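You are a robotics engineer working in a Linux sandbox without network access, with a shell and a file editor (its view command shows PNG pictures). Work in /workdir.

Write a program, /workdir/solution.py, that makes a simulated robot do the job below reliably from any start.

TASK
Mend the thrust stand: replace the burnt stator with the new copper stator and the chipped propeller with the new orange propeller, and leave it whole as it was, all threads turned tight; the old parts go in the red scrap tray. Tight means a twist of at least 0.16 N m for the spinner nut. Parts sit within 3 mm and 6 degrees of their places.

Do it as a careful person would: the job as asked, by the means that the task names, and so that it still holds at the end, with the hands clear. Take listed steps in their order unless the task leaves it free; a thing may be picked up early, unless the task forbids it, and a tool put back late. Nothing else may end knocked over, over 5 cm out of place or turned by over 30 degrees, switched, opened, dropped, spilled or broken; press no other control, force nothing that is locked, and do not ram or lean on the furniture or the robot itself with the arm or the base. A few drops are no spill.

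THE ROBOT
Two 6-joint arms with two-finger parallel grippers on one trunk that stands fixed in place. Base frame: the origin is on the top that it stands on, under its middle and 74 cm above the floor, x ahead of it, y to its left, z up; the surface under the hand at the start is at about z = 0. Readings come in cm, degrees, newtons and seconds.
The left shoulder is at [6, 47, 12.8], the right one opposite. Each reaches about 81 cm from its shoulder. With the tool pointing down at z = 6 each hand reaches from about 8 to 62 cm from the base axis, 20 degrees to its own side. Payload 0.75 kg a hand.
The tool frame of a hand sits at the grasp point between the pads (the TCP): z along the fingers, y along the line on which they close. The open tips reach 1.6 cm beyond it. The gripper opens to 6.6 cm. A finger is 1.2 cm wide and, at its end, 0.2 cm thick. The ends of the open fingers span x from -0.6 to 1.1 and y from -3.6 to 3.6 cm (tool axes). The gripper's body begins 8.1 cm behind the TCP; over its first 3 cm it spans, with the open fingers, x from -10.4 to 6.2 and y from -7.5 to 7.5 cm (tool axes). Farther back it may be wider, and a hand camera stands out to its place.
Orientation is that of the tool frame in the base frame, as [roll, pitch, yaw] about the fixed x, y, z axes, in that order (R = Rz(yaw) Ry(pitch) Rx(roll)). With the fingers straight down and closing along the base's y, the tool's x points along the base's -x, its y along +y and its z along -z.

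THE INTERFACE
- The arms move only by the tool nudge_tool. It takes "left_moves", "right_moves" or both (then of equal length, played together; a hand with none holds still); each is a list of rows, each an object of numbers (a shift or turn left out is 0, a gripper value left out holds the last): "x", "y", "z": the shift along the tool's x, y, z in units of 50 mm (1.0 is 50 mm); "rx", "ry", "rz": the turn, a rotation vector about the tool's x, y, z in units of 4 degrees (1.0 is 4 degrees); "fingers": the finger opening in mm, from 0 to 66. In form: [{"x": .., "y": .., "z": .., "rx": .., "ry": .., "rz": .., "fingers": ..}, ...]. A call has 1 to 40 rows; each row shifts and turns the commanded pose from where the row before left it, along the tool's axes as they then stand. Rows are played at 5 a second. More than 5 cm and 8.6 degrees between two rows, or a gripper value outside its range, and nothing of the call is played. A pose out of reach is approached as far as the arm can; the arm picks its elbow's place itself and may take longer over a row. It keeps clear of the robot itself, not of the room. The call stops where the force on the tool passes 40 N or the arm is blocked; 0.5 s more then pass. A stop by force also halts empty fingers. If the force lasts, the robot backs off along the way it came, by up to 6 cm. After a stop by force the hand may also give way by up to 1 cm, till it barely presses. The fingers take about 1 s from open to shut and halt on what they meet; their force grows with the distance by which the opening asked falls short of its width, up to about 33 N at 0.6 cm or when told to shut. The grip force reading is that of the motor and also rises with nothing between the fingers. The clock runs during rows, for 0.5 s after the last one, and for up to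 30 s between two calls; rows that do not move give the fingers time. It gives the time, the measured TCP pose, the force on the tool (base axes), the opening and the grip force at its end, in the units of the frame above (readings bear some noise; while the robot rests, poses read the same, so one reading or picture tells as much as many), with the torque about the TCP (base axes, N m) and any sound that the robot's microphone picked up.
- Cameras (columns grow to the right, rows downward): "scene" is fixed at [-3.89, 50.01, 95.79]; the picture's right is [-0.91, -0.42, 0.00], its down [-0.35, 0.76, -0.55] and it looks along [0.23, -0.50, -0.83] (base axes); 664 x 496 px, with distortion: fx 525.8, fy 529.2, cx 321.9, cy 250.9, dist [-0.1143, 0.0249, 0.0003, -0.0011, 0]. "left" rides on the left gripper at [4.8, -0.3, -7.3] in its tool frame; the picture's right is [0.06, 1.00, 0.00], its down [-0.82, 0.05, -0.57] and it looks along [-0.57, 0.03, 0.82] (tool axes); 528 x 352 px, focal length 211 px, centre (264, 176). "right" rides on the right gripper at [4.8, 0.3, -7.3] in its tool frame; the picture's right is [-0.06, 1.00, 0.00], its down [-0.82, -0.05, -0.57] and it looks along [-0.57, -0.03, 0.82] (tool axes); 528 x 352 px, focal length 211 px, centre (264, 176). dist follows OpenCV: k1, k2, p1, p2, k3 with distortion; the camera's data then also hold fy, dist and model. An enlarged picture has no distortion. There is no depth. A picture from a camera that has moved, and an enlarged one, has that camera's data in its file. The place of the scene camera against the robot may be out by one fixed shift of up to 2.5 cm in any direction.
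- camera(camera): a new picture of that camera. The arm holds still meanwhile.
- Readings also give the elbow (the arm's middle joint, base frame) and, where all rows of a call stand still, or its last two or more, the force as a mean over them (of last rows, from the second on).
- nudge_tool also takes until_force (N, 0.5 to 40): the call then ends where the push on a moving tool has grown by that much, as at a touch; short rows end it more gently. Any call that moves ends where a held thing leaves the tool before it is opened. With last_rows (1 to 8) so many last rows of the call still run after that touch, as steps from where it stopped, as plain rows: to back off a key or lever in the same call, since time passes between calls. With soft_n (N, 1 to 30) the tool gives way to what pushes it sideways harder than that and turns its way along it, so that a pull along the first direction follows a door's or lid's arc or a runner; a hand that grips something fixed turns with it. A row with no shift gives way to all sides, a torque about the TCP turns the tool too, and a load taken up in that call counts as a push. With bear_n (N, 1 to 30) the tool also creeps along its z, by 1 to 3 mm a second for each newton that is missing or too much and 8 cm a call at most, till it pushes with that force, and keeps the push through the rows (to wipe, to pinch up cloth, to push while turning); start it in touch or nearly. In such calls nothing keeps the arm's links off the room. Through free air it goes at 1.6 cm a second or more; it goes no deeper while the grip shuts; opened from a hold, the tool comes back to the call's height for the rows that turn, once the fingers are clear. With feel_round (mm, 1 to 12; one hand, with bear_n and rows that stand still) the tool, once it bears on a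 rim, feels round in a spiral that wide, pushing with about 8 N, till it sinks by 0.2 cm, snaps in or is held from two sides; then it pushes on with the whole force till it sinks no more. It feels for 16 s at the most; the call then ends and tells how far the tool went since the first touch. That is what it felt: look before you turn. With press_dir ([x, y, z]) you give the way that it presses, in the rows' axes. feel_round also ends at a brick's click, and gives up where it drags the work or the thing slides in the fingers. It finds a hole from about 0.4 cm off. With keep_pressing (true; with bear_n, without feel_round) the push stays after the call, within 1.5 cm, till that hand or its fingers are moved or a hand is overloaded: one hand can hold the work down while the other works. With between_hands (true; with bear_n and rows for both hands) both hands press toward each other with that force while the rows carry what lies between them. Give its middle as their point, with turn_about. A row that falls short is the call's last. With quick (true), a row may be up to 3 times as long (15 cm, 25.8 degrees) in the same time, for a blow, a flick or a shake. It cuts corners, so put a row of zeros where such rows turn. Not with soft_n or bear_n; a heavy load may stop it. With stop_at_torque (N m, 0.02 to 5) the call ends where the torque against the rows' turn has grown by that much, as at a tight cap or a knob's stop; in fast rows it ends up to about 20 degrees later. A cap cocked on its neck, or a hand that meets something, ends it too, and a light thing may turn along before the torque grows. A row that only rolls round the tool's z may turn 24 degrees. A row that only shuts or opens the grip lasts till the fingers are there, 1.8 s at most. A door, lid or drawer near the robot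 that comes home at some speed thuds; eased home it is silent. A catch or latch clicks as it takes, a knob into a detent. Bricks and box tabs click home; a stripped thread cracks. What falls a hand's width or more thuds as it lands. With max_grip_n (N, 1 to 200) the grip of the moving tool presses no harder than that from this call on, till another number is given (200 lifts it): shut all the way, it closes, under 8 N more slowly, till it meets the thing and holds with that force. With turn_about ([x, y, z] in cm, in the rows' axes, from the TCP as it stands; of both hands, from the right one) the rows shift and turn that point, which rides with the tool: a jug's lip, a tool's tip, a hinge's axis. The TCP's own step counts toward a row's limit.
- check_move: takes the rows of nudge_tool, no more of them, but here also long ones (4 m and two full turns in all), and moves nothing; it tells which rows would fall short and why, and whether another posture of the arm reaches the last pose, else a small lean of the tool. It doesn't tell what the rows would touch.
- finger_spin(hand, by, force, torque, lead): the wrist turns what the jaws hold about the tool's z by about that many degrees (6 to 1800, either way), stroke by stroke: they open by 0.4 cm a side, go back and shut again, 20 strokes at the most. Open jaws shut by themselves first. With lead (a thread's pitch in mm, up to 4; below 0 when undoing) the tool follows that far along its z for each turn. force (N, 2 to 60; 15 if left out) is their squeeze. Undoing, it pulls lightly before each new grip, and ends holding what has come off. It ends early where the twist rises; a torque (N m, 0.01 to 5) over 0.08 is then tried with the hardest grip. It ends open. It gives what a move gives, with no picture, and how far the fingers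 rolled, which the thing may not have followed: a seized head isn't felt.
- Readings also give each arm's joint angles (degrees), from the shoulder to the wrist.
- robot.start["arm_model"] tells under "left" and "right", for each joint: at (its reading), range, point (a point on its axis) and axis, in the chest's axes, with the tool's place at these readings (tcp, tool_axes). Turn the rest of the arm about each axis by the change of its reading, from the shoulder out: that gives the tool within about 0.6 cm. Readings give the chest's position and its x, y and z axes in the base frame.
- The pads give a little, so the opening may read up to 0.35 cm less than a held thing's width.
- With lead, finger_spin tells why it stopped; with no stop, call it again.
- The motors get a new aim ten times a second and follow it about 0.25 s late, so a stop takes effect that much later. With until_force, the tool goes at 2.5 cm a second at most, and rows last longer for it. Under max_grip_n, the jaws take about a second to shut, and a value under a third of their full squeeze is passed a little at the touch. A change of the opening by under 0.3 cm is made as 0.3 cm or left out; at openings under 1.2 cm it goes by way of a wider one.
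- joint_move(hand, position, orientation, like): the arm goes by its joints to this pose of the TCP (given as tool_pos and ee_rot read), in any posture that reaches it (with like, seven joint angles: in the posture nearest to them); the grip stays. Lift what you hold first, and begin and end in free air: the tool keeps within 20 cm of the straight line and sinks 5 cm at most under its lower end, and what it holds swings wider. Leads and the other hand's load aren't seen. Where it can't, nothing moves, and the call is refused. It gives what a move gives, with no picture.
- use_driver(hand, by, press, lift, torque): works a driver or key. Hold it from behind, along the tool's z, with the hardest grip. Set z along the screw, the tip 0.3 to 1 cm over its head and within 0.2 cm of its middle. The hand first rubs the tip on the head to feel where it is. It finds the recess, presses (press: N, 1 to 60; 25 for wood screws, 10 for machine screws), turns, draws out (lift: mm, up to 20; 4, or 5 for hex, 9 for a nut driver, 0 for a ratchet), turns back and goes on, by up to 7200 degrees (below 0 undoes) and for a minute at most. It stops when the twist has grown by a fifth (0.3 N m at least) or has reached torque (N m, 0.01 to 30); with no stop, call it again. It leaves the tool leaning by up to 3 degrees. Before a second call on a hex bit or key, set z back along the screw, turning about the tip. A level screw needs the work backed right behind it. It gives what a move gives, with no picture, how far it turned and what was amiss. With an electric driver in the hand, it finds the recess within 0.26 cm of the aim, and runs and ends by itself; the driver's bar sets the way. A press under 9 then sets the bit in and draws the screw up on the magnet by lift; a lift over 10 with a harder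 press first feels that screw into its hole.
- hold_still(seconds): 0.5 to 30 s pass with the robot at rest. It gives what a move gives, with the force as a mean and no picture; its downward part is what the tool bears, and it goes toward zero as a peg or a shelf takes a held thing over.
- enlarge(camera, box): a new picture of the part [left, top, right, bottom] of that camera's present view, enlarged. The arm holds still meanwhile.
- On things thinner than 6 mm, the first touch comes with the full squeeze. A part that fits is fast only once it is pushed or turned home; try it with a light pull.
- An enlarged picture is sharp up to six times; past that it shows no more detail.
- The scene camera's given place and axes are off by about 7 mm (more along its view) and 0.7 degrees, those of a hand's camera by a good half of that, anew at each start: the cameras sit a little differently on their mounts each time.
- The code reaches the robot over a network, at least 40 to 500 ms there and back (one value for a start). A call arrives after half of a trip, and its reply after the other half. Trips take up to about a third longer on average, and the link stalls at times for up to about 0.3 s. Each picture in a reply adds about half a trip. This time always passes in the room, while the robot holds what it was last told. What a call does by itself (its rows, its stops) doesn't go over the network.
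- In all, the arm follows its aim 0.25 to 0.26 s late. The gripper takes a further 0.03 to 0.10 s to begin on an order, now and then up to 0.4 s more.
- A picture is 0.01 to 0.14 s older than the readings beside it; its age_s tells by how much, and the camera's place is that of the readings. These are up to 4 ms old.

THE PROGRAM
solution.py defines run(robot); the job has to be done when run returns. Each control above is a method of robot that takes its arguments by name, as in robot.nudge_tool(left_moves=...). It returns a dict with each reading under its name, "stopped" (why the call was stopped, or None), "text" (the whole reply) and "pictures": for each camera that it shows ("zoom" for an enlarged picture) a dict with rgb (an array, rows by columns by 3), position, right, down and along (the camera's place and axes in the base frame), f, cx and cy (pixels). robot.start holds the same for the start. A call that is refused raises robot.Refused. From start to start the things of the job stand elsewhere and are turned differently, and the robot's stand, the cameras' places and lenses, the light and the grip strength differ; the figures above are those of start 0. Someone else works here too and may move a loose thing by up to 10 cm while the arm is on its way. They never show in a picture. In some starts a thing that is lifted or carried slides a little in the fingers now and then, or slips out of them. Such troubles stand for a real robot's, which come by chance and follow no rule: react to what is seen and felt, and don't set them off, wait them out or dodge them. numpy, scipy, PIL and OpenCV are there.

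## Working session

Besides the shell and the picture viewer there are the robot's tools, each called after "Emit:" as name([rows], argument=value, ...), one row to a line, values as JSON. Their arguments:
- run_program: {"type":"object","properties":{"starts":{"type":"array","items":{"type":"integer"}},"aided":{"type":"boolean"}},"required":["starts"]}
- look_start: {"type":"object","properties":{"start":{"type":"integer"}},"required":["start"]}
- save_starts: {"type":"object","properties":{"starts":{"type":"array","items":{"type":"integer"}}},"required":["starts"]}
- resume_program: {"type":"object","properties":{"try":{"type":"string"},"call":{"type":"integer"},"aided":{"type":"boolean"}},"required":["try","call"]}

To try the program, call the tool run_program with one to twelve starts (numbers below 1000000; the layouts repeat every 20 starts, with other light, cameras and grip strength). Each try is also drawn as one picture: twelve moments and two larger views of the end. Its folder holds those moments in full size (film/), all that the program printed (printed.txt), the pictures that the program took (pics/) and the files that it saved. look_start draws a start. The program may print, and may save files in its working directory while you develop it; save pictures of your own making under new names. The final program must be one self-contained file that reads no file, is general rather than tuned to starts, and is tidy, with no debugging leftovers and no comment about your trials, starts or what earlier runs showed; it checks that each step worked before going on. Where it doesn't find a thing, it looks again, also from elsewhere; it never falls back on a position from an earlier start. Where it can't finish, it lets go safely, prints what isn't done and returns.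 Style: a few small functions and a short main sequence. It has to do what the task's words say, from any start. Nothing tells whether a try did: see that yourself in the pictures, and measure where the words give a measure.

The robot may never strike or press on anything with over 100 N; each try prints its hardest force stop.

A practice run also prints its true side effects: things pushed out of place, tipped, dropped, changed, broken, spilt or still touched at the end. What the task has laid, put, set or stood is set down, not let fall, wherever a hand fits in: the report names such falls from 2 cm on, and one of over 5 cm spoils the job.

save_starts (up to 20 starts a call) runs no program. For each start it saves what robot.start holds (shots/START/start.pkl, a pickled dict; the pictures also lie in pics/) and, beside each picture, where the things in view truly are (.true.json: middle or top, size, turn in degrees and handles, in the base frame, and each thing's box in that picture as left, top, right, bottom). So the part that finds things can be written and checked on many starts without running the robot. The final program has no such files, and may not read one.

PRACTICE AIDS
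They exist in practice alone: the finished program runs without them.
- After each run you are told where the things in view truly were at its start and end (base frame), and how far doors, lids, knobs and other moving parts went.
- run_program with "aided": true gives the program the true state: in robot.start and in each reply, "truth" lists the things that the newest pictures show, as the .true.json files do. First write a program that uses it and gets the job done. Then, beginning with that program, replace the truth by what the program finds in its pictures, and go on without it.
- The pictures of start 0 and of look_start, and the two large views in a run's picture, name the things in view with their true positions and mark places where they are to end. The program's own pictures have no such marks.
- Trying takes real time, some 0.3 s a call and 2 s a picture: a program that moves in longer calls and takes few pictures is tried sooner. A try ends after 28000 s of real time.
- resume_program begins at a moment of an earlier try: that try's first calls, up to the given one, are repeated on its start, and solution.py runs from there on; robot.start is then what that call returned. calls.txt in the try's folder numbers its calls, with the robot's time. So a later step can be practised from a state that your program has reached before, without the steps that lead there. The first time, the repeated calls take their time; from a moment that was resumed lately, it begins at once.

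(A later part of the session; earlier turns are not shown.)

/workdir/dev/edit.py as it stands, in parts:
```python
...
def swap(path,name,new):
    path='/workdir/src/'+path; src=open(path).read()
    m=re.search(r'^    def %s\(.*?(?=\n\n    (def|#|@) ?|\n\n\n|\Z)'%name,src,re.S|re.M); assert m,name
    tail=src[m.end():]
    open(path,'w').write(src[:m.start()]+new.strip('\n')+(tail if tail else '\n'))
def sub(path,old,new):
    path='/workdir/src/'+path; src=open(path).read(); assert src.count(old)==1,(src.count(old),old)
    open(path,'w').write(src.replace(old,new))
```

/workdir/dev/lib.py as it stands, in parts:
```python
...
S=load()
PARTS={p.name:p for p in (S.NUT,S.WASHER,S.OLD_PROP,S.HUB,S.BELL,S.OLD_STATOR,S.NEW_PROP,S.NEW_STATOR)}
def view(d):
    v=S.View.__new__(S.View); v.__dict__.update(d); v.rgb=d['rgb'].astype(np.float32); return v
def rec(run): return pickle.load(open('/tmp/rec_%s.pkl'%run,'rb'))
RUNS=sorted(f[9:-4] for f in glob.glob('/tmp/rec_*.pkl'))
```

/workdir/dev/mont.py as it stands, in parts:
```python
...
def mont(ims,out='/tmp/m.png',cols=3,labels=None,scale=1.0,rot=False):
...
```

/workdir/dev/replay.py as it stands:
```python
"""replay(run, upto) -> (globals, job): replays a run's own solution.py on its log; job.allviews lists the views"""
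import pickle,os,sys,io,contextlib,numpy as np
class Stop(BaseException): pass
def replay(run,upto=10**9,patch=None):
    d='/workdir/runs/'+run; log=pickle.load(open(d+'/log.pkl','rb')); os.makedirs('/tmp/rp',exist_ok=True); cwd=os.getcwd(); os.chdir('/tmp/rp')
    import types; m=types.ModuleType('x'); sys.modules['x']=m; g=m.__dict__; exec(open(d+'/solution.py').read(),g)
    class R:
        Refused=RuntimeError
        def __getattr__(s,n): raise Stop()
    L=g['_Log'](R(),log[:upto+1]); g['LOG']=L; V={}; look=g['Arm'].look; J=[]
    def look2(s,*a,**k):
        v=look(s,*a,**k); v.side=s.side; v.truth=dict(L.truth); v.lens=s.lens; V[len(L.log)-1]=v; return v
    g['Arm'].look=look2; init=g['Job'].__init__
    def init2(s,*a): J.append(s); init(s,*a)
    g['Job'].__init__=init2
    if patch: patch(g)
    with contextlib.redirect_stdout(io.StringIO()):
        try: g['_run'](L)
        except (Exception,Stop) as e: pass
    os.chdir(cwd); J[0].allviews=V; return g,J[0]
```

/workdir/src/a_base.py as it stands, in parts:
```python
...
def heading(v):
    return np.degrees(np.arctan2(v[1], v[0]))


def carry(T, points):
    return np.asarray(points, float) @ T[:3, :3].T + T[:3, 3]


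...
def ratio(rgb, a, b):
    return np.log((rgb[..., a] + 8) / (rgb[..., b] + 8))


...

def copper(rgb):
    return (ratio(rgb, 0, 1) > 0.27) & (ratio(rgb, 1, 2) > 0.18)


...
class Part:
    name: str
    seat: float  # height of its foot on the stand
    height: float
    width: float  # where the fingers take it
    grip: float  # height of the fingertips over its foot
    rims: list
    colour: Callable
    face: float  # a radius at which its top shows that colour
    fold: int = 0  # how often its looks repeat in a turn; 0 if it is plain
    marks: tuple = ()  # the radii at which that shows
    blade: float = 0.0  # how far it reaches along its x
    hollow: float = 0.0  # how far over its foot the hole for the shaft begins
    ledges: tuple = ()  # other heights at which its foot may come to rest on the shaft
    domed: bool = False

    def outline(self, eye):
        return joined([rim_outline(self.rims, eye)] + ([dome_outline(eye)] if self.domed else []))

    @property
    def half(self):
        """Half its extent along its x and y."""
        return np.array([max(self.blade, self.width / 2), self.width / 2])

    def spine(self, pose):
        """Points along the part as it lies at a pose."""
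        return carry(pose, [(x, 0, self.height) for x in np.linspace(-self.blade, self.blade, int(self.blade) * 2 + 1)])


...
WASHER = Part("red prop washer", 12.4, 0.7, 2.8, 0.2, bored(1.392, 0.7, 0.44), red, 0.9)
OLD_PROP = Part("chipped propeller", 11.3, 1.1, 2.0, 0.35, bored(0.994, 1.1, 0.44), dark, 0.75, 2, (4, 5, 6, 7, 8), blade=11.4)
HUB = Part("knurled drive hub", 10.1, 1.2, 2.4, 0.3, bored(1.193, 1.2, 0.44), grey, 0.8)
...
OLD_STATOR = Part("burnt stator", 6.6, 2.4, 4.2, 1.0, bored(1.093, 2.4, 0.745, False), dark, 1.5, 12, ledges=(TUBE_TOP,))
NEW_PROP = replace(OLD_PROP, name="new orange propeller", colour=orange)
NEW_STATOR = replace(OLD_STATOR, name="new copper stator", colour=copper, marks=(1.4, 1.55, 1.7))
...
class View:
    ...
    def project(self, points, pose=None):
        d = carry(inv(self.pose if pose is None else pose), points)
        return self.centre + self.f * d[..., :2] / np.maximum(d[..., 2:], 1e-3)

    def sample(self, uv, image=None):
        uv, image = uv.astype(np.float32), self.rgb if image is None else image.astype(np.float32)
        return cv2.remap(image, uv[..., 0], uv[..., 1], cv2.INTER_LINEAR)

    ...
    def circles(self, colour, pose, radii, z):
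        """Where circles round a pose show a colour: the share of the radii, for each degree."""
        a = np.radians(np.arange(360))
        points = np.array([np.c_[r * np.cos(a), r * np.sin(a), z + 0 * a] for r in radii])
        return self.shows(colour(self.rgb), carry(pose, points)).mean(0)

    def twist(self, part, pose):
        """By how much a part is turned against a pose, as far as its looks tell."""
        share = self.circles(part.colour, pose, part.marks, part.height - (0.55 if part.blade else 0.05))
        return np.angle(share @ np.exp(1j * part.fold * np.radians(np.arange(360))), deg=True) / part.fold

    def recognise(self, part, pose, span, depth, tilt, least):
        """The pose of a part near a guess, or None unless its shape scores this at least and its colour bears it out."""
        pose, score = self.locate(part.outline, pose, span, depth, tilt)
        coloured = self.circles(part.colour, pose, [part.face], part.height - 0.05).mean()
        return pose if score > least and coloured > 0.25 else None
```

```bash
cd /workdir && cat dev/mk.sh dev/lib.py dev/collect.py dev/drop.py dev/debug.py dev/wrap.py dev/edit.py dev/o.sh dev/mont.py; ls runs | tail -30; ls /tmp/rec_* ; nproc
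```

```text
#!/bin/bash
cd /workdir; dev/build.sh src/a_base.py src/b_arm.py src/c_bench.py src/d_job.py dev/debug.py "$@"; python3 -c "import runpy; runpy.run_path('solution.py')"
import pickle,glob,sys,types,numpy as np
sys.path.insert(0,'/workdir/dev')
from mont import mont
np.set_printoptions(suppress=True,linewidth=200,precision=2)
def load():
    m=types.ModuleType('s'); sys.modules['s']=m
    exec(''.join(open(f).read() for f in sorted(glob.glob('/workdir/src/*.py'))),m.__dict__); return m
S=load()
PARTS={p.name:p for p in (S.NUT,S.WASHER,S.OLD_PROP,S.HUB,S.BELL,S.OLD_STATOR,S.NEW_PROP,S.NEW_STATOR)}
def view(d):
    v=S.View.__new__(S.View); v.__dict__.update(d); v.rgb=d['rgb'].astype(np.float32); return v
def rec(run): return pickle.load(open('/tmp/rec_%s.pkl'%run,'rb'))
RUNS=sorted(f[9:-4] for f in glob.glob('/tmp/rec_*.pkl'))
"""collect.py RUN...: replays and stores all views (uint8) and recognise calls in /tmp/rec_RUN.pkl"""
import sys,pickle,numpy as np
sys.path.insert(0,'/workdir/dev')
from replay import replay
for run in sys.argv[1:]:
    REC=[]
    def patch(g):
        V=g['View']; rec=V.recognise
        def r2(s,part,pose,span,depth=0.7,tilt=0.0,*more):
            loc=V.locate; box=[]
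            def l2(s,*a,**k):
                r=loc(s,*a,**k); box.append(r); return r
            V.locate=l2
            try: out=rec(s,part,pose,span,depth,tilt,*more)
            finally: V.locate=loc
            REC.append(dict(call=len(g['LOG'].log)-1,part=part.name,guess=pose,span=span,depth=depth,tilt=tilt,pose=box[0][0],score=box[0][1],ok=out is not None,truth=g['LOG'].truth.get(part.name)))
            return out
        V.recognise=r2
    g,J=replay(run,patch=patch)
    views={k:dict(rgb=v.rgb.astype(np.uint8),f=v.f,centre=v.centre,pose=v.pose,q=v.q,side=v.side,truth=v.truth,lens=v.lens) for k,v in J.allviews.items()}
    pickle.dump(dict(rec=REC,views=views,stand=J.stand,tray=J.tray,blocked=J.blocked),open('/tmp/rec_%s.pkl'%run,'wb'))
    print(run,len(REC),len(views),flush=True)


# ---- dev: emulated drops over the shaft ----
def run(robot):
    job = Job(robot); job.explore(); rng = np.random.default_rng(int(abs(robot.start['left_tool_pos'][0] * 1000 + robot.start['right_force'][0] * 77)))
    out = []
    for part in (NUT, WASHER, OLD_PROP, HUB, BELL, OLD_STATOR):
        try:
            job.pick(part, job.free_spot); arm = job.arm
            d, h = rng.uniform(0.3, 2.5) * rng.choice([-1, 1]), rng.uniform(0, 1.5)
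            arm.move(raised(arm.pose() @ frame((0, d, 0)), h), 1.0)
            arm.fingers(6.6); *tips, _ = carry(arm.pose(), TIP); views = []
            job.overlook(part, job.seat(part)); views.append(arm.look()); on = job.confirm_on_shaft(part)
            for lean in (-18, 0, 18):
                arm.travel(arm.gate(tool_at((*tips, 26), heading(tips - arm.shoulder[:2]), lean))); views.append(arm.look())
            t = LOG.truth.get(part.name); shift = job.stand[:2, 3]
            print('DROP', part.name, 'd %.1f h %.1f' % (d, h), 'on', on, np.array(t['centre']) - [*shift, 0], 'tilt', t['tilt'])
            out.append(dict(part=part.name, truth=t, stand=job.stand, views=[dict(rgb=v.rgb.astype(np.uint8), q=v.q, pose=v.pose, f=v.f, centre=v.centre) for v in views]))
            if on: job.put_aside(part)
            else: job.places[part] = frame((*t['centre'][:2], 0))
            if part is BELL and t['centre'][2] > 9 and not on: break
        except Failed as e:
            print('fail', part.name, e)
    import pickle; pickle.dump(out, open('drops.pkl', 'wb'))


# ---- dev debug ----
import time as _t, functools as _f
OUT = open('out.txt', 'w')
_depth = [0]; _ARMS = {}
def say(*a): print('%4d %s' % (len(LOG.log) - 1, '  ' * _depth[0]), *a, file=OUT, flush=True)
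def _foot(part):
    t = LOG.truth.get(part.name)
    return None if t is None else np.array(t['centre']) - [0, 0, part.height / 2]
def _tr(part):
    t = LOG.truth.get(part.name)
    return '-' if t is None else '%s yaw %s tilt %s' % (_foot(part), t.get('yaw'), t.get('tilt'))
def _fmt(x):
    if isinstance(x, Part): return x.name
    if isinstance(x, Arm): return x.side
    if isinstance(x, View): return 'view'
    if isinstance(x, np.ndarray) and x.shape == (4, 4):
        z = x[:3, 2]; s = 1 if z[2] > 0 else -1
        return '<%s %.1f t%.1f>' % (x[:3, 3], heading(s * x[:3, 0]), np.degrees(np.arccos(min(1, abs(z[2])))))
    if isinstance(x, (tuple, list)): return '(%s)' % ', '.join(map(_fmt, x)) if len(x) < 5 else '[%d]' % len(x)
    if isinstance(x, float): return '%.3f' % x
    if callable(x): return getattr(x, '__name__', 'f')
    return str(x)
def _trace(cls, name, before=False, extra=None):
    if not hasattr(cls, name): return
    fn = getattr(cls, name)
    @_f.wraps(fn)
    def w(self, *a, **k):
        if before: say('>', name, *map(_fmt, a), 't=%s' % LOG.log[-1][2].get('time_s', '')); _depth[0] += 1
        try: r = fn(self, *a, **k)
        except Exception as e:
            say('!', name, repr(e)); raise
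        finally: _depth[0] -= before
        if not before or r is not None: say(name, *([] if before else map(_fmt, a)), '->', _fmt(r), extra(self, r, *a) if extra else '')
        return r
    setattr(cls, name, w)
for _n in ('explore', 'unscrew', 'put_aside', 'scrap', 'mount', 'screw_on', 'set_down', 'slide_on', 'find', 'find_again', 'start_thread', 'withdraw'): _trace(Job, _n, True)
_state = lambda arm: 'at %s gap %.2f F %s M %s' % (_fmt(arm.pose() @ frame(TIP)), arm.gap, arm.reply[arm.side + '_force'], arm.reply[arm.side + '_moment'][2])
_trace(Bench, 'inspect', extra=lambda s, r, part, *a: 'score %.2f truth %s' % (_last[0], _tr(part)))
_trace(Bench, 'sight_shaft', extra=lambda s, r, *a: 'score %.2f d %s' % (_last[0], (s.seen[s.arm] - s.stand)[:3, 3]))
_trace(Bench, 'find_tray', extra=lambda s, r, *a: '%s truth %s %s' % (_fmt(s.tray), LOG.truth.get('red scrap tray', {}).get('centre'), LOG.truth.get('red scrap tray', {}).get('yaw')))
for _n in ('plan', 'sightings', 'free_spot', 'still_free', 'confirm_on_shaft'): _trace(Bench, _n)
_trace(Bench, 'calibrate', extra=lambda s, r, arm, *a: '%s views %d err %s' % (_fmt(s.stand), len(arm.plate_views), arm.error))
_trace(Job, 'enter', extra=lambda s, r, goal, z, o: 'depth %s F %s' % ((s.arm.load() - s.as_seen(raised(goal, z - goal[2, 3])))[:3, 3], s.arm.reply[s.arm.side + '_force'][2]))
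_trace(Job, 'comes_off', extra=lambda s, r: _state(s.arm))
_trace(Arm, 'find_fingers', extra=lambda s, r: '%.2f %s' % (s.fingers_seen, (inv(s.mount) @ s.lens)[:3, 3])); _trace(Job, 'run_down', extra=lambda s, r, g: '%s' % (s.arm.load() - s.as_seen(g))[:3, 3]); _trace(Arm, 'shut_on', extra=lambda s, r, p: _state(s)); _trace(Arm, 'roll', extra=lambda s, r, *a: 'q6 %.1f %s' % (s.q[5], _state(s)))
_trace(Arm, 'settle', extra=lambda s, r, T, *a: 'miss %s tilt %.1f F %s' % ((s.pose() @ frame(TIP) - T @ frame(TIP))[:3, 3], angle_between(s.pose(), T), s.reply[s.side + '_force']))
_last = [0]; _locate = View.locate
def _loc(self, *a, **k):
    r = _locate(self, *a, **k); _last[0] = r[1]; return r
View.locate = _loc


# ---- dev wrapper ----
import pickle as _pickle, time as _time, traceback as _tb, sys as _sys, zlib as _zlib
np.set_printoptions(suppress=True, linewidth=220, precision=2, floatmode='fixed', sign=' ')
class _Log:
    def __init__(s, robot, past=()):
        s._r = robot; s.Refused = robot.Refused; s.past = list(past); s.start = past[0][2] if past else robot.start
        s.log = [('start', {}, s.start)]; s.truth = {}; s.note(s.start)
    def note(s, r):
        for t in r.get('truth') or []:
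            if 'centre' in t: s.truth[t['name']] = t
    def __getattr__(s, name):
        def call(**k):
            r = s.past[len(s.log)][2] if len(s.log) < len(s.past) else getattr(s._r, name)(**k)
            s.log.append((name, k, r)); s.note(r)
            if r.get('stopped'): print('   [call %d %s stopped: %s]' % (len(s.log) - 1, name, r['stopped']))
            if 'sound' in r: print('   [call %d sound: %s]' % (len(s.log) - 1, r['sound']))
            return r
        return call
_run = run
def run(robot):
    past = ()
    if globals().get('RESUME'): past = _pickle.load(open('/workdir/runs/%s/log.pkl' % RESUME[0], 'rb'))[:RESUME[1] + 1]
    L = _Log(robot, past); globals()['LOG'] = L
    try: _run(L)
    except Exception: _tb.print_exc(file=_sys.stdout)
    finally: _pickle.dump(L.log, open('log.pkl', 'wb'))
import re
def swap(path,name,new):
    path='/workdir/src/'+path; src=open(path).read()
    m=re.search(r'^    def %s\(.*?(?=\n\n    (def|#|@) ?|\n\n\n|\Z)'%name,src,re.S|re.M); assert m,name
    tail=src[m.end():]
    open(path,'w').write(src[:m.start()]+new.strip('\n')+(tail if tail else '\n'))
def sub(path,old,new):
    path='/workdir/src/'+path; src=open(path).read(); assert src.count(old)==1,(src.count(old),old)
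    open(path,'w').write(src.replace(old,new))
#!/bin/bash
# o.sh RUN FROM TO [width]
awk -v a=$2 -v b=$3 '$1>=a && $1<=b' /workdir/runs/$1/out.txt | sed 's/  */ /g; s/\[ /[/g; s/ t0.0>/>/g' | cut -c1-${4:-170}
import sys,pickle,numpy as np
from PIL import Image, ImageDraw
def mont(ims,out='/tmp/m.png',cols=3,labels=None,scale=1.0,rot=False):
    ims=[Image.fromarray(np.ascontiguousarray(i[::-1,::-1] if rot else i)) if isinstance(i,np.ndarray) else i for i in ims]
    w,h=int(max(i.width for i in ims)*scale),int(max(i.height for i in ims)*scale)
    M=Image.new('RGB',(w*min(cols,len(ims)),h*((len(ims)+cols-1)//cols)))
    for n,i in enumerate(ims):
        i=i.resize((int(i.width*scale),int(i.height*scale)),Image.LANCZOS) if scale!=1 else i.copy()
        if labels: ImageDraw.Draw(i).text((4,4),str(labels[n]),fill=(255,255,0))
        M.paste(i,((n%cols)*w,(n//cols)*h))
    M.save(out)
def pics(path):
    L=pickle.load(open(path,'rb'))
    return [(i,c,p,e[2]) for i,e in enumerate(L) for c,p in e[2].get('pictures',{}).items()]
017_start116
017_start117
017_start118
017_start119
017_start120
018_start114
019_start113
019_start114
019_start121
019_start122
019_start123
019_start124
019_start125
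019_start126
019_start127
019_start128
019_start133
019_start134
020_start114
020_start133
020_start140
020_start141
020_start142
020_start143
020_start144
020_start145
020_start146
020_start147
020_start148
020_start149
/tmp/rec_016_start100.pkl
/tmp/rec_016_start101.pkl
/tmp/rec_016_start102.pkl
/tmp/rec_016_start103.pkl
/tmp/rec_016_start104.pkl
/tmp/rec_016_start105.pkl
/tmp/rec_016_start106.pkl
/tmp/rec_016_start107.pkl
/tmp/rec_016_start108.pkl
/tmp/rec_016_start109.pkl
/tmp/rec_016_start110.pkl
/tmp/rec_016_start111.pkl
/tmp/rec_019_start113.pkl
/tmp/rec_019_start114.pkl
/tmp/rec_019_start121.pkl
/tmp/rec_019_start122.pkl
/tmp/rec_019_start123.pkl
/tmp/rec_019_start124.pkl
/tmp/rec_019_start125.pkl
/tmp/rec_019_start126.pkl
/tmp/rec_019_start127.pkl
/tmp/rec_019_start128.pkl
/tmp/rec_019_start133.pkl
/tmp/rec_019_start134.pkl
/tmp/rec_020_start114.pkl
/tmp/rec_020_start133.pkl
/tmp/rec_020_start140.pkl
/tmp/rec_020_start141.pkl
/tmp/rec_020_start142.pkl
/tmp/rec_020_start143.pkl
/tmp/rec_020_start144.pkl
/tmp/rec_020_start145.pkl
/tmp/rec_020_start146.pkl
/tmp/rec_020_start147.pkl
/tmp/rec_020_start148.pkl
/tmp/rec_020_start149.pkl
2
```

```bash
cd /workdir; cat dev/sweep.py; ls dev
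```

```text
"""sweep.py RUN...: least distance of hand and load from the true leaflet along the commanded paths; pickles the maps"""
import sys; sys.path.insert(0,'/workdir/dev')
import pickle,numpy as np
from replay import replay
def leaflet(t):
    a=np.radians(t['yaw']); X=np.array([np.cos(a),np.sin(a),0]); Y=np.array([-np.sin(a),np.cos(a),0]); c=np.array([*t['centre'][:2],0])
    if Y[0]<0: Y=-Y
    return np.array([c+X*u+Y*(-9.65+13.5*s)+[0,0,26.5*s] for u in np.arange(-21,21.1,1) for s in np.linspace(0,1,30)])
def one(run):
    P=[]
    def patch(g):
        f=g['Arm'].follow
        def f2(s,path,*a,**k):
            for q in path: P.append((len(g['LOG'].log),s.pose(q),s.gap,s.part.spine(s.pose(q)@s.held) if s.part and s.held is not None else None,s.side))
            return f(s,path,*a,**k)
        g['Arm'].follow=f2
    g,job=replay(run,patch=patch)
    L=pickle.load(open('/workdir/runs/%s/log.pkl'%run,'rb'))
    t=[t for e in L[:110] for t in e[2].get('truth') or [] if 'leaflet' in t['name'] and 'centre' in t][0]
    s=[t for e in L[:110] for t in e[2].get('truth') or [] if 'spinner' in t['name'] and 'centre' in t][0]
    pts=leaflet(t)+[*(job.stand[:2,3]-s['centre'][:2]),0]; balls=np.c_[pts,np.zeros(len(pts))]
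    R={}
    for n,T,gap,sp,side in P:
        d=g['clearance'](T,gap,balls)
        if sp is not None: d=min(d,np.linalg.norm(sp[:,None]-pts,axis=-1).min()-1)
        R[n]=min(R.get(n,(99,)),(round(float(d),1),n,side[0],T[:3,3].round().tolist()))
    pickle.dump(dict(blocked=job.blocked,stand=job.stand,tray=job.tray,pts=pts,heights=0),open('/tmp/map_%s.pkl'%run,'wb'))
    return run,sorted(R.values())[:3]
if __name__=='__main__':
    from multiprocessing import Pool
    for r in Pool(2).imap(one,sys.argv[1:]): print(*r,flush=True)
an1.py
an2.py
base.py
build.sh
bundle.py
calib.py
collect.py
collect_cal.py
collect_scan.py
common.py
core_v1.py
debug.py
drop.py
edit.py
exp1.py
exp2.py
exp3.py
exp4.py
fing.py
fit.py
fric.py
geo.py
lib.py
mk.sh
mont.py
o.sh
offline.py
poses.pkl
poses.py
probe.py
replay.py
short.py
sweep.py
t_cal.py
v2
v3
v5
vis.py
wrap.py
```

```bash
cd /workdir && cat > /tmp/c1.py <<'E'
import sys; sys.path.insert(0,'/workdir/dev')
from lib import *
R=rec('019_start113')
ims=[];lab=[]
for r in R['rec']:
    if r['part'].startswith('new orange'):
        v=view(R['views'][r['call']]); p=PARTS[r['part']]
        a=np.radians(np.arange(360)); pts=S.carry(r['pose'],np.c_[.75*np.cos(a),.75*np.sin(a),1.05+0*a])
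        c=v.sample(v.project(pts)[None])[0]
        print(r['call'],'%.2f'%r['score'],r['ok'],np.median(c,0))
        ims.append(v.rgb.astype(np.uint8)); lab.append(r['call'])
mont(ims[:9],labels=lab,scale=0.6)
E
python3 /tmp/c1.py
```

```text
89 0.67 True [161.    87.43  40.31]
506 0.65 True [158.4   88.27  46.18]
509 0.65 True [138.24  81.74  50.91]
518 0.58 False [120.66  76.87  53.89]
519 0.57 False [118.45  75.68  53.69]
525 0.48 False [124.37  89.72  76.86]
526 0.50 False [120.73  88.07  74.29]
528 0.49 False [124.39  90.83  78.09]
529 0.50 False [127.    94.27  80.02]
530 0.49 False [120.23  88.03  75.39]
531 0.50 False [122.33  89.44  76.38]
579 0.34 True [128.58  81.75  58.  ]
```

View /tmp/m.png

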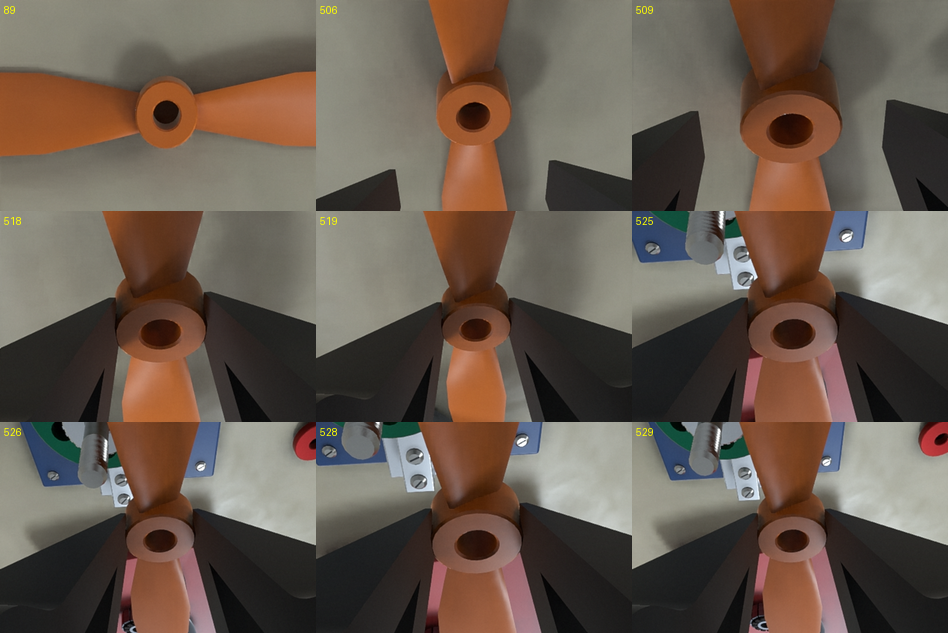

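```bash
cd /workdir && cat > /tmp/c2.py <<'E'
import sys; sys.path.insert(0,'/workdir/dev')
from lib import *
import collections
D=collections.defaultdict(list)
for run in RUNS:
    R=rec(run)
    for r in R['rec']:
        v=view(R['views'][r['call']]); p=PARTS[r['part']]
        t=r['truth']
        if t is None: continue
        d=np.linalg.norm(S.carry(r['pose'],(0,0,p.height/2))-t['centre'])
        a=np.radians(np.arange(360)); pts=S.carry(r['pose'],np.c_[p.face*np.cos(a),p.face*np.sin(a),p.height-.05+0*a])
        c=v.sample(v.project(pts)[None])[0]
        D[r['part']].append((run,r['call'],r['score'],d,r['ok'],c))
pickle.dump(dict(D),open('/tmp/faces.pkl','wb'))
for n,L in D.items():
    good=[l for l in L if l[3]<2.5 and l[2]>0.33]
    M=np.array([[np.percentile(S.ratio(l[5],0,1),50),np.percentile(S.ratio(l[5],1,2),50),np.percentile(l[5].max(-1),50)] for l in good])
    print(n,len(L),len(good)); print(np.percentile(M,[0,1,5,50,95,99,100],axis=0).T)
    for l in L:
        if l[2]>0.3 and (l[3]>2.5 or not l[4]): print('    ',l[0],l[1],'score %.2f d %.1f'%l[2:4],l[4],np.median(l[5],0))
E
python3 /tmp/c2.py
```

```text
new copper stator 242 212
[[  0.43   0.45   0.47   0.55   0.62   0.65   0.67]
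 [  0.25   0.27   0.31   0.42   0.51   0.55   0.6 ]
 [ 29.48  35.19  43.18  63.92 103.94 123.85 144.75]]
     016_start104 337 score 0.69 d 0.6 False [62.6  43.36 32.73]
     016_start104 382 score 0.46 d 0.7 False [103.46  60.85  45.06]
     016_start104 390 score 0.40 d 0.7 False [95.01 60.85 44.74]
     016_start104 402 score 0.44 d 7.4 False [131.14 129.34 133.75]
     016_start104 449 score 0.39 d 7.4 False [141.63 140.32 140.14]
     016_start104 455 score 0.40 d 7.5 False [157.19 154.88 157.42]
     016_start104 500 score 0.44 d 7.2 False [147.08 139.13 143.52]
     016_start104 506 score 0.42 d 7.4 False [155.45 151.48 153.45]
     016_start104 548 score 0.43 d 7.4 False [156.71 152.22 154.07]
     016_start106 86 score 0.60 d 3.4 True [63.63 29.71 13.49]
     016_start106 372 score 0.73 d 3.4 True [55.35 23.56 11.75]
     016_start106 374 score 0.74 d 3.4 True [54.02 27.42 14.47]
     016_start106 378 score 0.72 d 3.4 True [49.29 23.38 12.48]
     016_start108 307 score 0.69 d 0.5 False [55.54 33.76 22.66]
     019_start126 87 score 0.60 d 3.2 True [70.87 35.05 15.37]
     019_start126 287 score 0.53 d 3.1 True [64.13 33.39 17.09]
     019_start126 289 score 0.49 d 3.0 True [53.09 28.6  16.18]
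     019_start126 293 score 0.51 d 3.0 True [42.79 21.74 11.47]
     020_start146 83 score 0.61 d 3.3 True [87.98 44.96 24.9 ]
     020_start146 297 score 0.50 d 3.2 True [69.44 36.48 21.39]
     020_start146 299 score 0.45 d 3.2 True [63.57 36.52 25.15]
     020_start146 308 score 0.52 d 3.2 True [61.52 31.23 19.34]
new orange propeller 238 212
[[  0.33   0.33   0.46   0.61   0.67   0.69   0.7 ]
 [  0.14   0.14   0.26   0.71   0.85   0.88   0.89]
 [ 76.03  90.11 104.45 151.96 223.94 247.7  254.37]]
     016_start106 169 score 0.62 d 2.7 True [181.98  87.93  32.69]
     016_start107 435 score 0.31 d 1.0 False [168.47  89.34  34.76]
     019_start113 518 score 0.58 d 0.8 False [120.66  76.87  53.89]
     019_start113 519 score 0.57 d 0.8 False [118.45  75.68  53.69]
     019_start113 525 score 0.48 d 0.5 False [124.37  89.72  76.86]
     019_start113 526 score 0.50 d 0.5 False [120.73  88.07  74.29]
     019_start113 528 score 0.49 d 0.5 False [124.39  90.83  78.09]
     019_start113 529 score 0.50 d 0.5 False [127.    94.27  80.02]
     019_start113 530 score 0.49 d 0.5 False [120.23  88.03  75.39]
     019_start113 531 score 0.50 d 0.5 False [122.33  89.44  76.38]
     019_start122 428 score 0.50 d 0.9 False [140.89  82.14  63.46]
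     019_start122 429 score 0.49 d 0.9 False [150.77  88.03  67.93]
     019_start122 431 score 0.50 d 0.9 False [144.67  84.18  65.18]
     019_start122 432 score 0.50 d 0.9 False [146.    84.34  65.5 ]
     019_start122 433 score 0.51 d 0.9 False [139.62  81.13  62.11]
     019_start122 434 score 0.50 d 0.9 False [158.01  92.62  72.21]
     019_start126 83 score 0.62 d 2.7 True [147.52  76.21  27.56]
     019_start126 425 score 0.62 d 2.5 True [145.34  75.5   28.94]
     019_start126 428 score 0.58 d 2.5 True [102.    53.96  24.55]
     019_start128 485 score 0.50 d 0.7 False [168.67 106.07  85.35]
     019_start128 486 score 0.50 d 0.7 False [142.89  90.41  72.78]
     019_start128 490 score 0.47 d 0.6 False [144.04  86.39  68.3 ]
     019_start128 491 score 0.48 d 0.6 False [134.83  81.75  64.66]
     019_start128 492 score 0.47 d 0.7 False [158.55  96.18  76.8 ]
     019_start128 493 score 0.48 d 0.6 False [151.86  92.88  73.23]
     019_start128 495 score 0.48 d 0.6 False [135.16  82.11  65.61]
     019_start128 496 score 0.48 d 0.7 False [135.23  83.07  66.21]
     020_start146 79 score 0.64 d 2.7 True [181.44  96.07  40.37]
     020_start146 407 score 0.59 d 2.6 True [177.41  93.23  37.37]
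     020_start146 410 score 0.59 d 2.6 True [150.69  77.56  31.92]
     020_start146 419 score 0.57 d 2.6 True [114.79  58.27  22.88]
spinner nut 783 783
[[ -0.05  -0.04  -0.04   0.     0.05   0.07   0.07]
 [ -0.06  -0.06  -0.03   0.01   0.09   0.1    0.11]
 [ 87.89  92.88 102.58 140.69 178.72 196.55 215.02]]
red prop washer 261 260
[[  1.17   1.19   1.22   1.3    1.39   1.44   1.45]
 [ -0.05  -0.04  -0.01   0.04   0.13   0.15   0.17]
 [ 53.28  55.13  63.7  103.4  160.71 189.64 198.03]]
chipped propeller 108 108
[[ -0.07  -0.07  -0.06  -0.01   0.03   0.05   0.05]
 [ -0.11  -0.1   -0.09  -0.03   0.03   0.05   0.06]
 [ 25.18  29.14  35.11  65.69 101.88 112.58 113.75]]
     020_start142 216 score 0.68 d 1.0 False [ 98.46 105.65 113.75]
knurled drive hub 258 256
[[ -0.05  -0.05  -0.05   0.01   0.04   0.06   0.07]
 [ -0.07  -0.07  -0.04   0.01   0.08   0.09   0.11]
 [ 52.24  55.61  70.16 101.77 164.14 190.87 209.13]]
motor bell 292 286
[[ -1.36  -1.34  -1.32  -1.23  -1.07  -0.96  -0.89]
 [  0.25   0.26   0.28   0.33   0.4    0.41   0.42]
 [ 35.96  41.58  46.16  64.86 109.29 138.98 165.69]]
burnt stator 100 100
[[ 0.05  0.08  0.12  0.16  0.24  0.25  0.26]
 [-0.01 -0.    0.03  0.08  0.13  0.16  0.18]
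 [16.4  16.45 20.1  35.87 67.83 71.66 80.17]]
```

```bash
cd /workdir && mkdir -p dev/v6 && cp src/*.py dev/v6/ && python3 - <<'E'
import sys; sys.path.insert(0,'dev')
from edit import sub,swap
sub('a_base.py','''def copper(rgb):''','''def warm(rgb):
    return (ratio(rgb, 0, 1) > 0.18) & (ratio(rgb, 0, 1) < 1)


def copper(rgb):''')
sub('a_base.py','''    hollow: float = 0.0''','''    sheen: Callable = None  # the colour of its top, if light may wash that out
    hollow: float = 0.0''')
sub('a_base.py','''(4, 5, 6, 7, 8), blade=11.4)''','''(4, 5, 6, 7, 8), 11.4, grey)''')
sub('a_base.py','''colour=orange)''','''colour=orange, sheen=warm)''')
sub('a_base.py','''coloured = self.circles(part.colour, pose''','''coloured = self.circles(part.sheen or part.colour, pose''')
E
cat > /tmp/c3.py <<'E'
import sys; sys.path.insert(0,'/workdir/dev')
from lib import *
for run in RUNS:
    R=rec(run); out=[]
    for r in R['rec']:
        if 'propeller' in r['part'] and r['ok'] and r['call']+1 in R['views'] and r['tilt']==0:
            v=view(R['views'][r['call']+1]); p=PARTS[r['part']]
            share=v.circles(p.colour,r['pose'],p.marks,p.height-.55); a=np.radians(np.arange(360))
            z=share@np.exp(2j*a); 
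            w=share*np.cos(a)**2; z2=w@np.exp(2j*a)
            ty=r['truth']['yaw']; off=(S.heading(r['pose'][:3,0])-ty+90)%180-90
            out.append('%s%d:%.0f/%.0f m%.0f'%(r['part'][0],r['call'],np.angle(z,deg=True)/2+off,np.angle(z2,deg=True)/2+off,abs(z)))
    print(run[4:],*out)
E
python3 /tmp/c3.py
```

```text
start100 n88:1/1 m41
start101 n84:0/0 m44 c234:-17/-1 m10 n584:1/1 m34 n587:1/1 m33 n608:0/0 m33
start102 n96:1/1 m43 c222:13/6 m21 n432:1/1 m34 n435:1/1 m34 n459:1/1 m33
start103 n91:1/1 m44 c218:-12/-6 m28 n423:-0/-0 m46 n428:-0/-0 m34 n431:0/0 m34 n462:0/0 m31
start104 n112:0/0 m39 c249:-9/-3 m27
start105 n86:-0/-0 m43 c207:-6/-4 m31 n405:-0/-0 m34 n408:0/0 m29 n426:-0/-0 m32 n451:0/0 m29
start106 n169:2/2 m46 c297:-8/-2 m30
start107 n84:2/2 m45 c213:4/3 m33 n411:2/2 m39 n414:2/2 m34 n440:1/1 m45 n467:2/2 m33
start108 n89:0/-0 m46 c215:-3/-2 m28 n382:1/1 m38 n385:-0/0 m38 n413:-0/-0 m37
start109 n83:0/0 m45 c222:3/1 m31 n394:2/2 m24 n397:2/2 m23 n421:0/0 m37
start110 n84:-0/-0 m44 c203:-71/-3 m6 n377:0/0 m35 n380:0/0 m34 n398:1/1 m32
start111 n88:1/1 m45 c234:-9/-3 m19 n448:1/1 m29 n451:1/1 m29 n473:1/1 m32
start113 n89:-0/0 m39 c297:-4/-2 m18 n506:0/0 m27 n509:1/1 m28 n579:-0/-0 m24
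start114 n88:1/1 m46 c226:6/4 m30
start121 n76:1/1 m45 c214:6/2 m34 n475:2/2 m29 n478:1/2 m28 n505:1/1 m28
start122 n86:2/2 m34 c215:23/6 m17 n414:1/1 m33 n417:2/2 m33 n475:1/1 m29
start123 n76:1/0 m45 c213:-12/-6 m9 n408:1/1 m29 n411:1/1 m33 n453:1/1 m27
start124 n107:1/1 m45 c239:4/2 m28 n407:1/1 m34 n410:1/1 m34 n433:1/1 m34
start125 n80:0/0 m45 c214:14/1 m1 n391:1/1 m39 n394:1/1 m34 n414:1/1 m33
start126 n83:2/2 m47 c209:-10/-4 m28 n425:2/2 m29 n428:2/2 m34 n469:2/2 m34
start127 n76:2/2 m46 c200:-88/2 m4 n383:2/2 m43 n386:2/2 m34 n426:2/2 m37
start128 n77:-0/-0 m44 c225:-89/-2 m4 n441:-4/-4 m10 n444:-3/-4 m10 n474:-0/-1 m27 n523:-1/-1 m21
start133
start134 n161:1/1 m47 c290:11/7 m25 n482:1/1 m46 n487:1/1 m39 n490:1/1 m35 n508:0/0 m38
start114 n115:1/1 m46 c252:8/6 m28 n492:1/1 m42 n495:1/1 m38 n527:1/1 m37
start133 n80:0/0 m47 c225:12/0 m23 n469:0/0 m29 n472:1/1 m34 n501:0/0 m33
start140 n90:1/1 m45 c213:-13/-4 m22 n472:1/1 m36 n475:1/1 m34 n503:0/0 m36
start141 n76:0/0 m45 c217:66/0 m3 n470:1/1 m38 n473:1/1 m34 n501:0/0 m37
start142 n82:2/2 m33 c229:0/0 m40 c234:23/4 m6 c239:-37/-3 m26 c262:11/-1 m19 n485:1/1 m34 n488:1/1 m33 n517:-0/-0 m33
start143 n73:0/0 m45 c215:-9/-4 m21 n409:1/1 m34 n412:1/1 m33 n445:0/0 m25
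start144 n101:0/0 m40 c231:-6/0 m25 n434:0/0 m34 n437:0/0 m34 n465:0/0 m35
start145 n79:1/1 m43 c211:-8/-2 m20 n417:1/1 m33 n420:1/1 m33 n441:1/1 m30 n466:1/1 m32
start146 n79:2/2 m45 c217:-16/-2 m20 n407:2/2 m39 n410:2/2 m33 n433:2/2 m37
start147 n78:2/2 m45 c206:-81/1 m16
start148 n92:-0/-0 m46 c223:4/-1 m7 n427:-1/-1 m26 n430:-2/-2 m21 n459:-0/-0 m34
start149 n75:-0/-0 m45 c207:-3/-2 m14 n376:0/0 m36 n379:0/0 m34 n409:0/1 m35 n436:0/1 m32
```

```bash
cd /workdir && python3 - <<'E'
import sys; sys.path.insert(0,'dev')
from edit import sub,swap
swap('a_base.py','twist','''    def twist(self, part, pose):
        """By how much a part is turned against a pose, as far as its looks tell."""
        angles = np.radians(np.arange(360))
        share = self.circles(part.colour, pose, part.marks, part.height - (0.55 if part.blade else 0.05))
        share *= np.cos(angles) ** 2 if part.blade else 1  # the fingers stand beside the blades
        return np.angle(share @ np.exp(1j * part.fold * angles), deg=True) / part.fold
''')
E
dev/mk.sh dev/drop.py && echo ok
```

```text
ok
```

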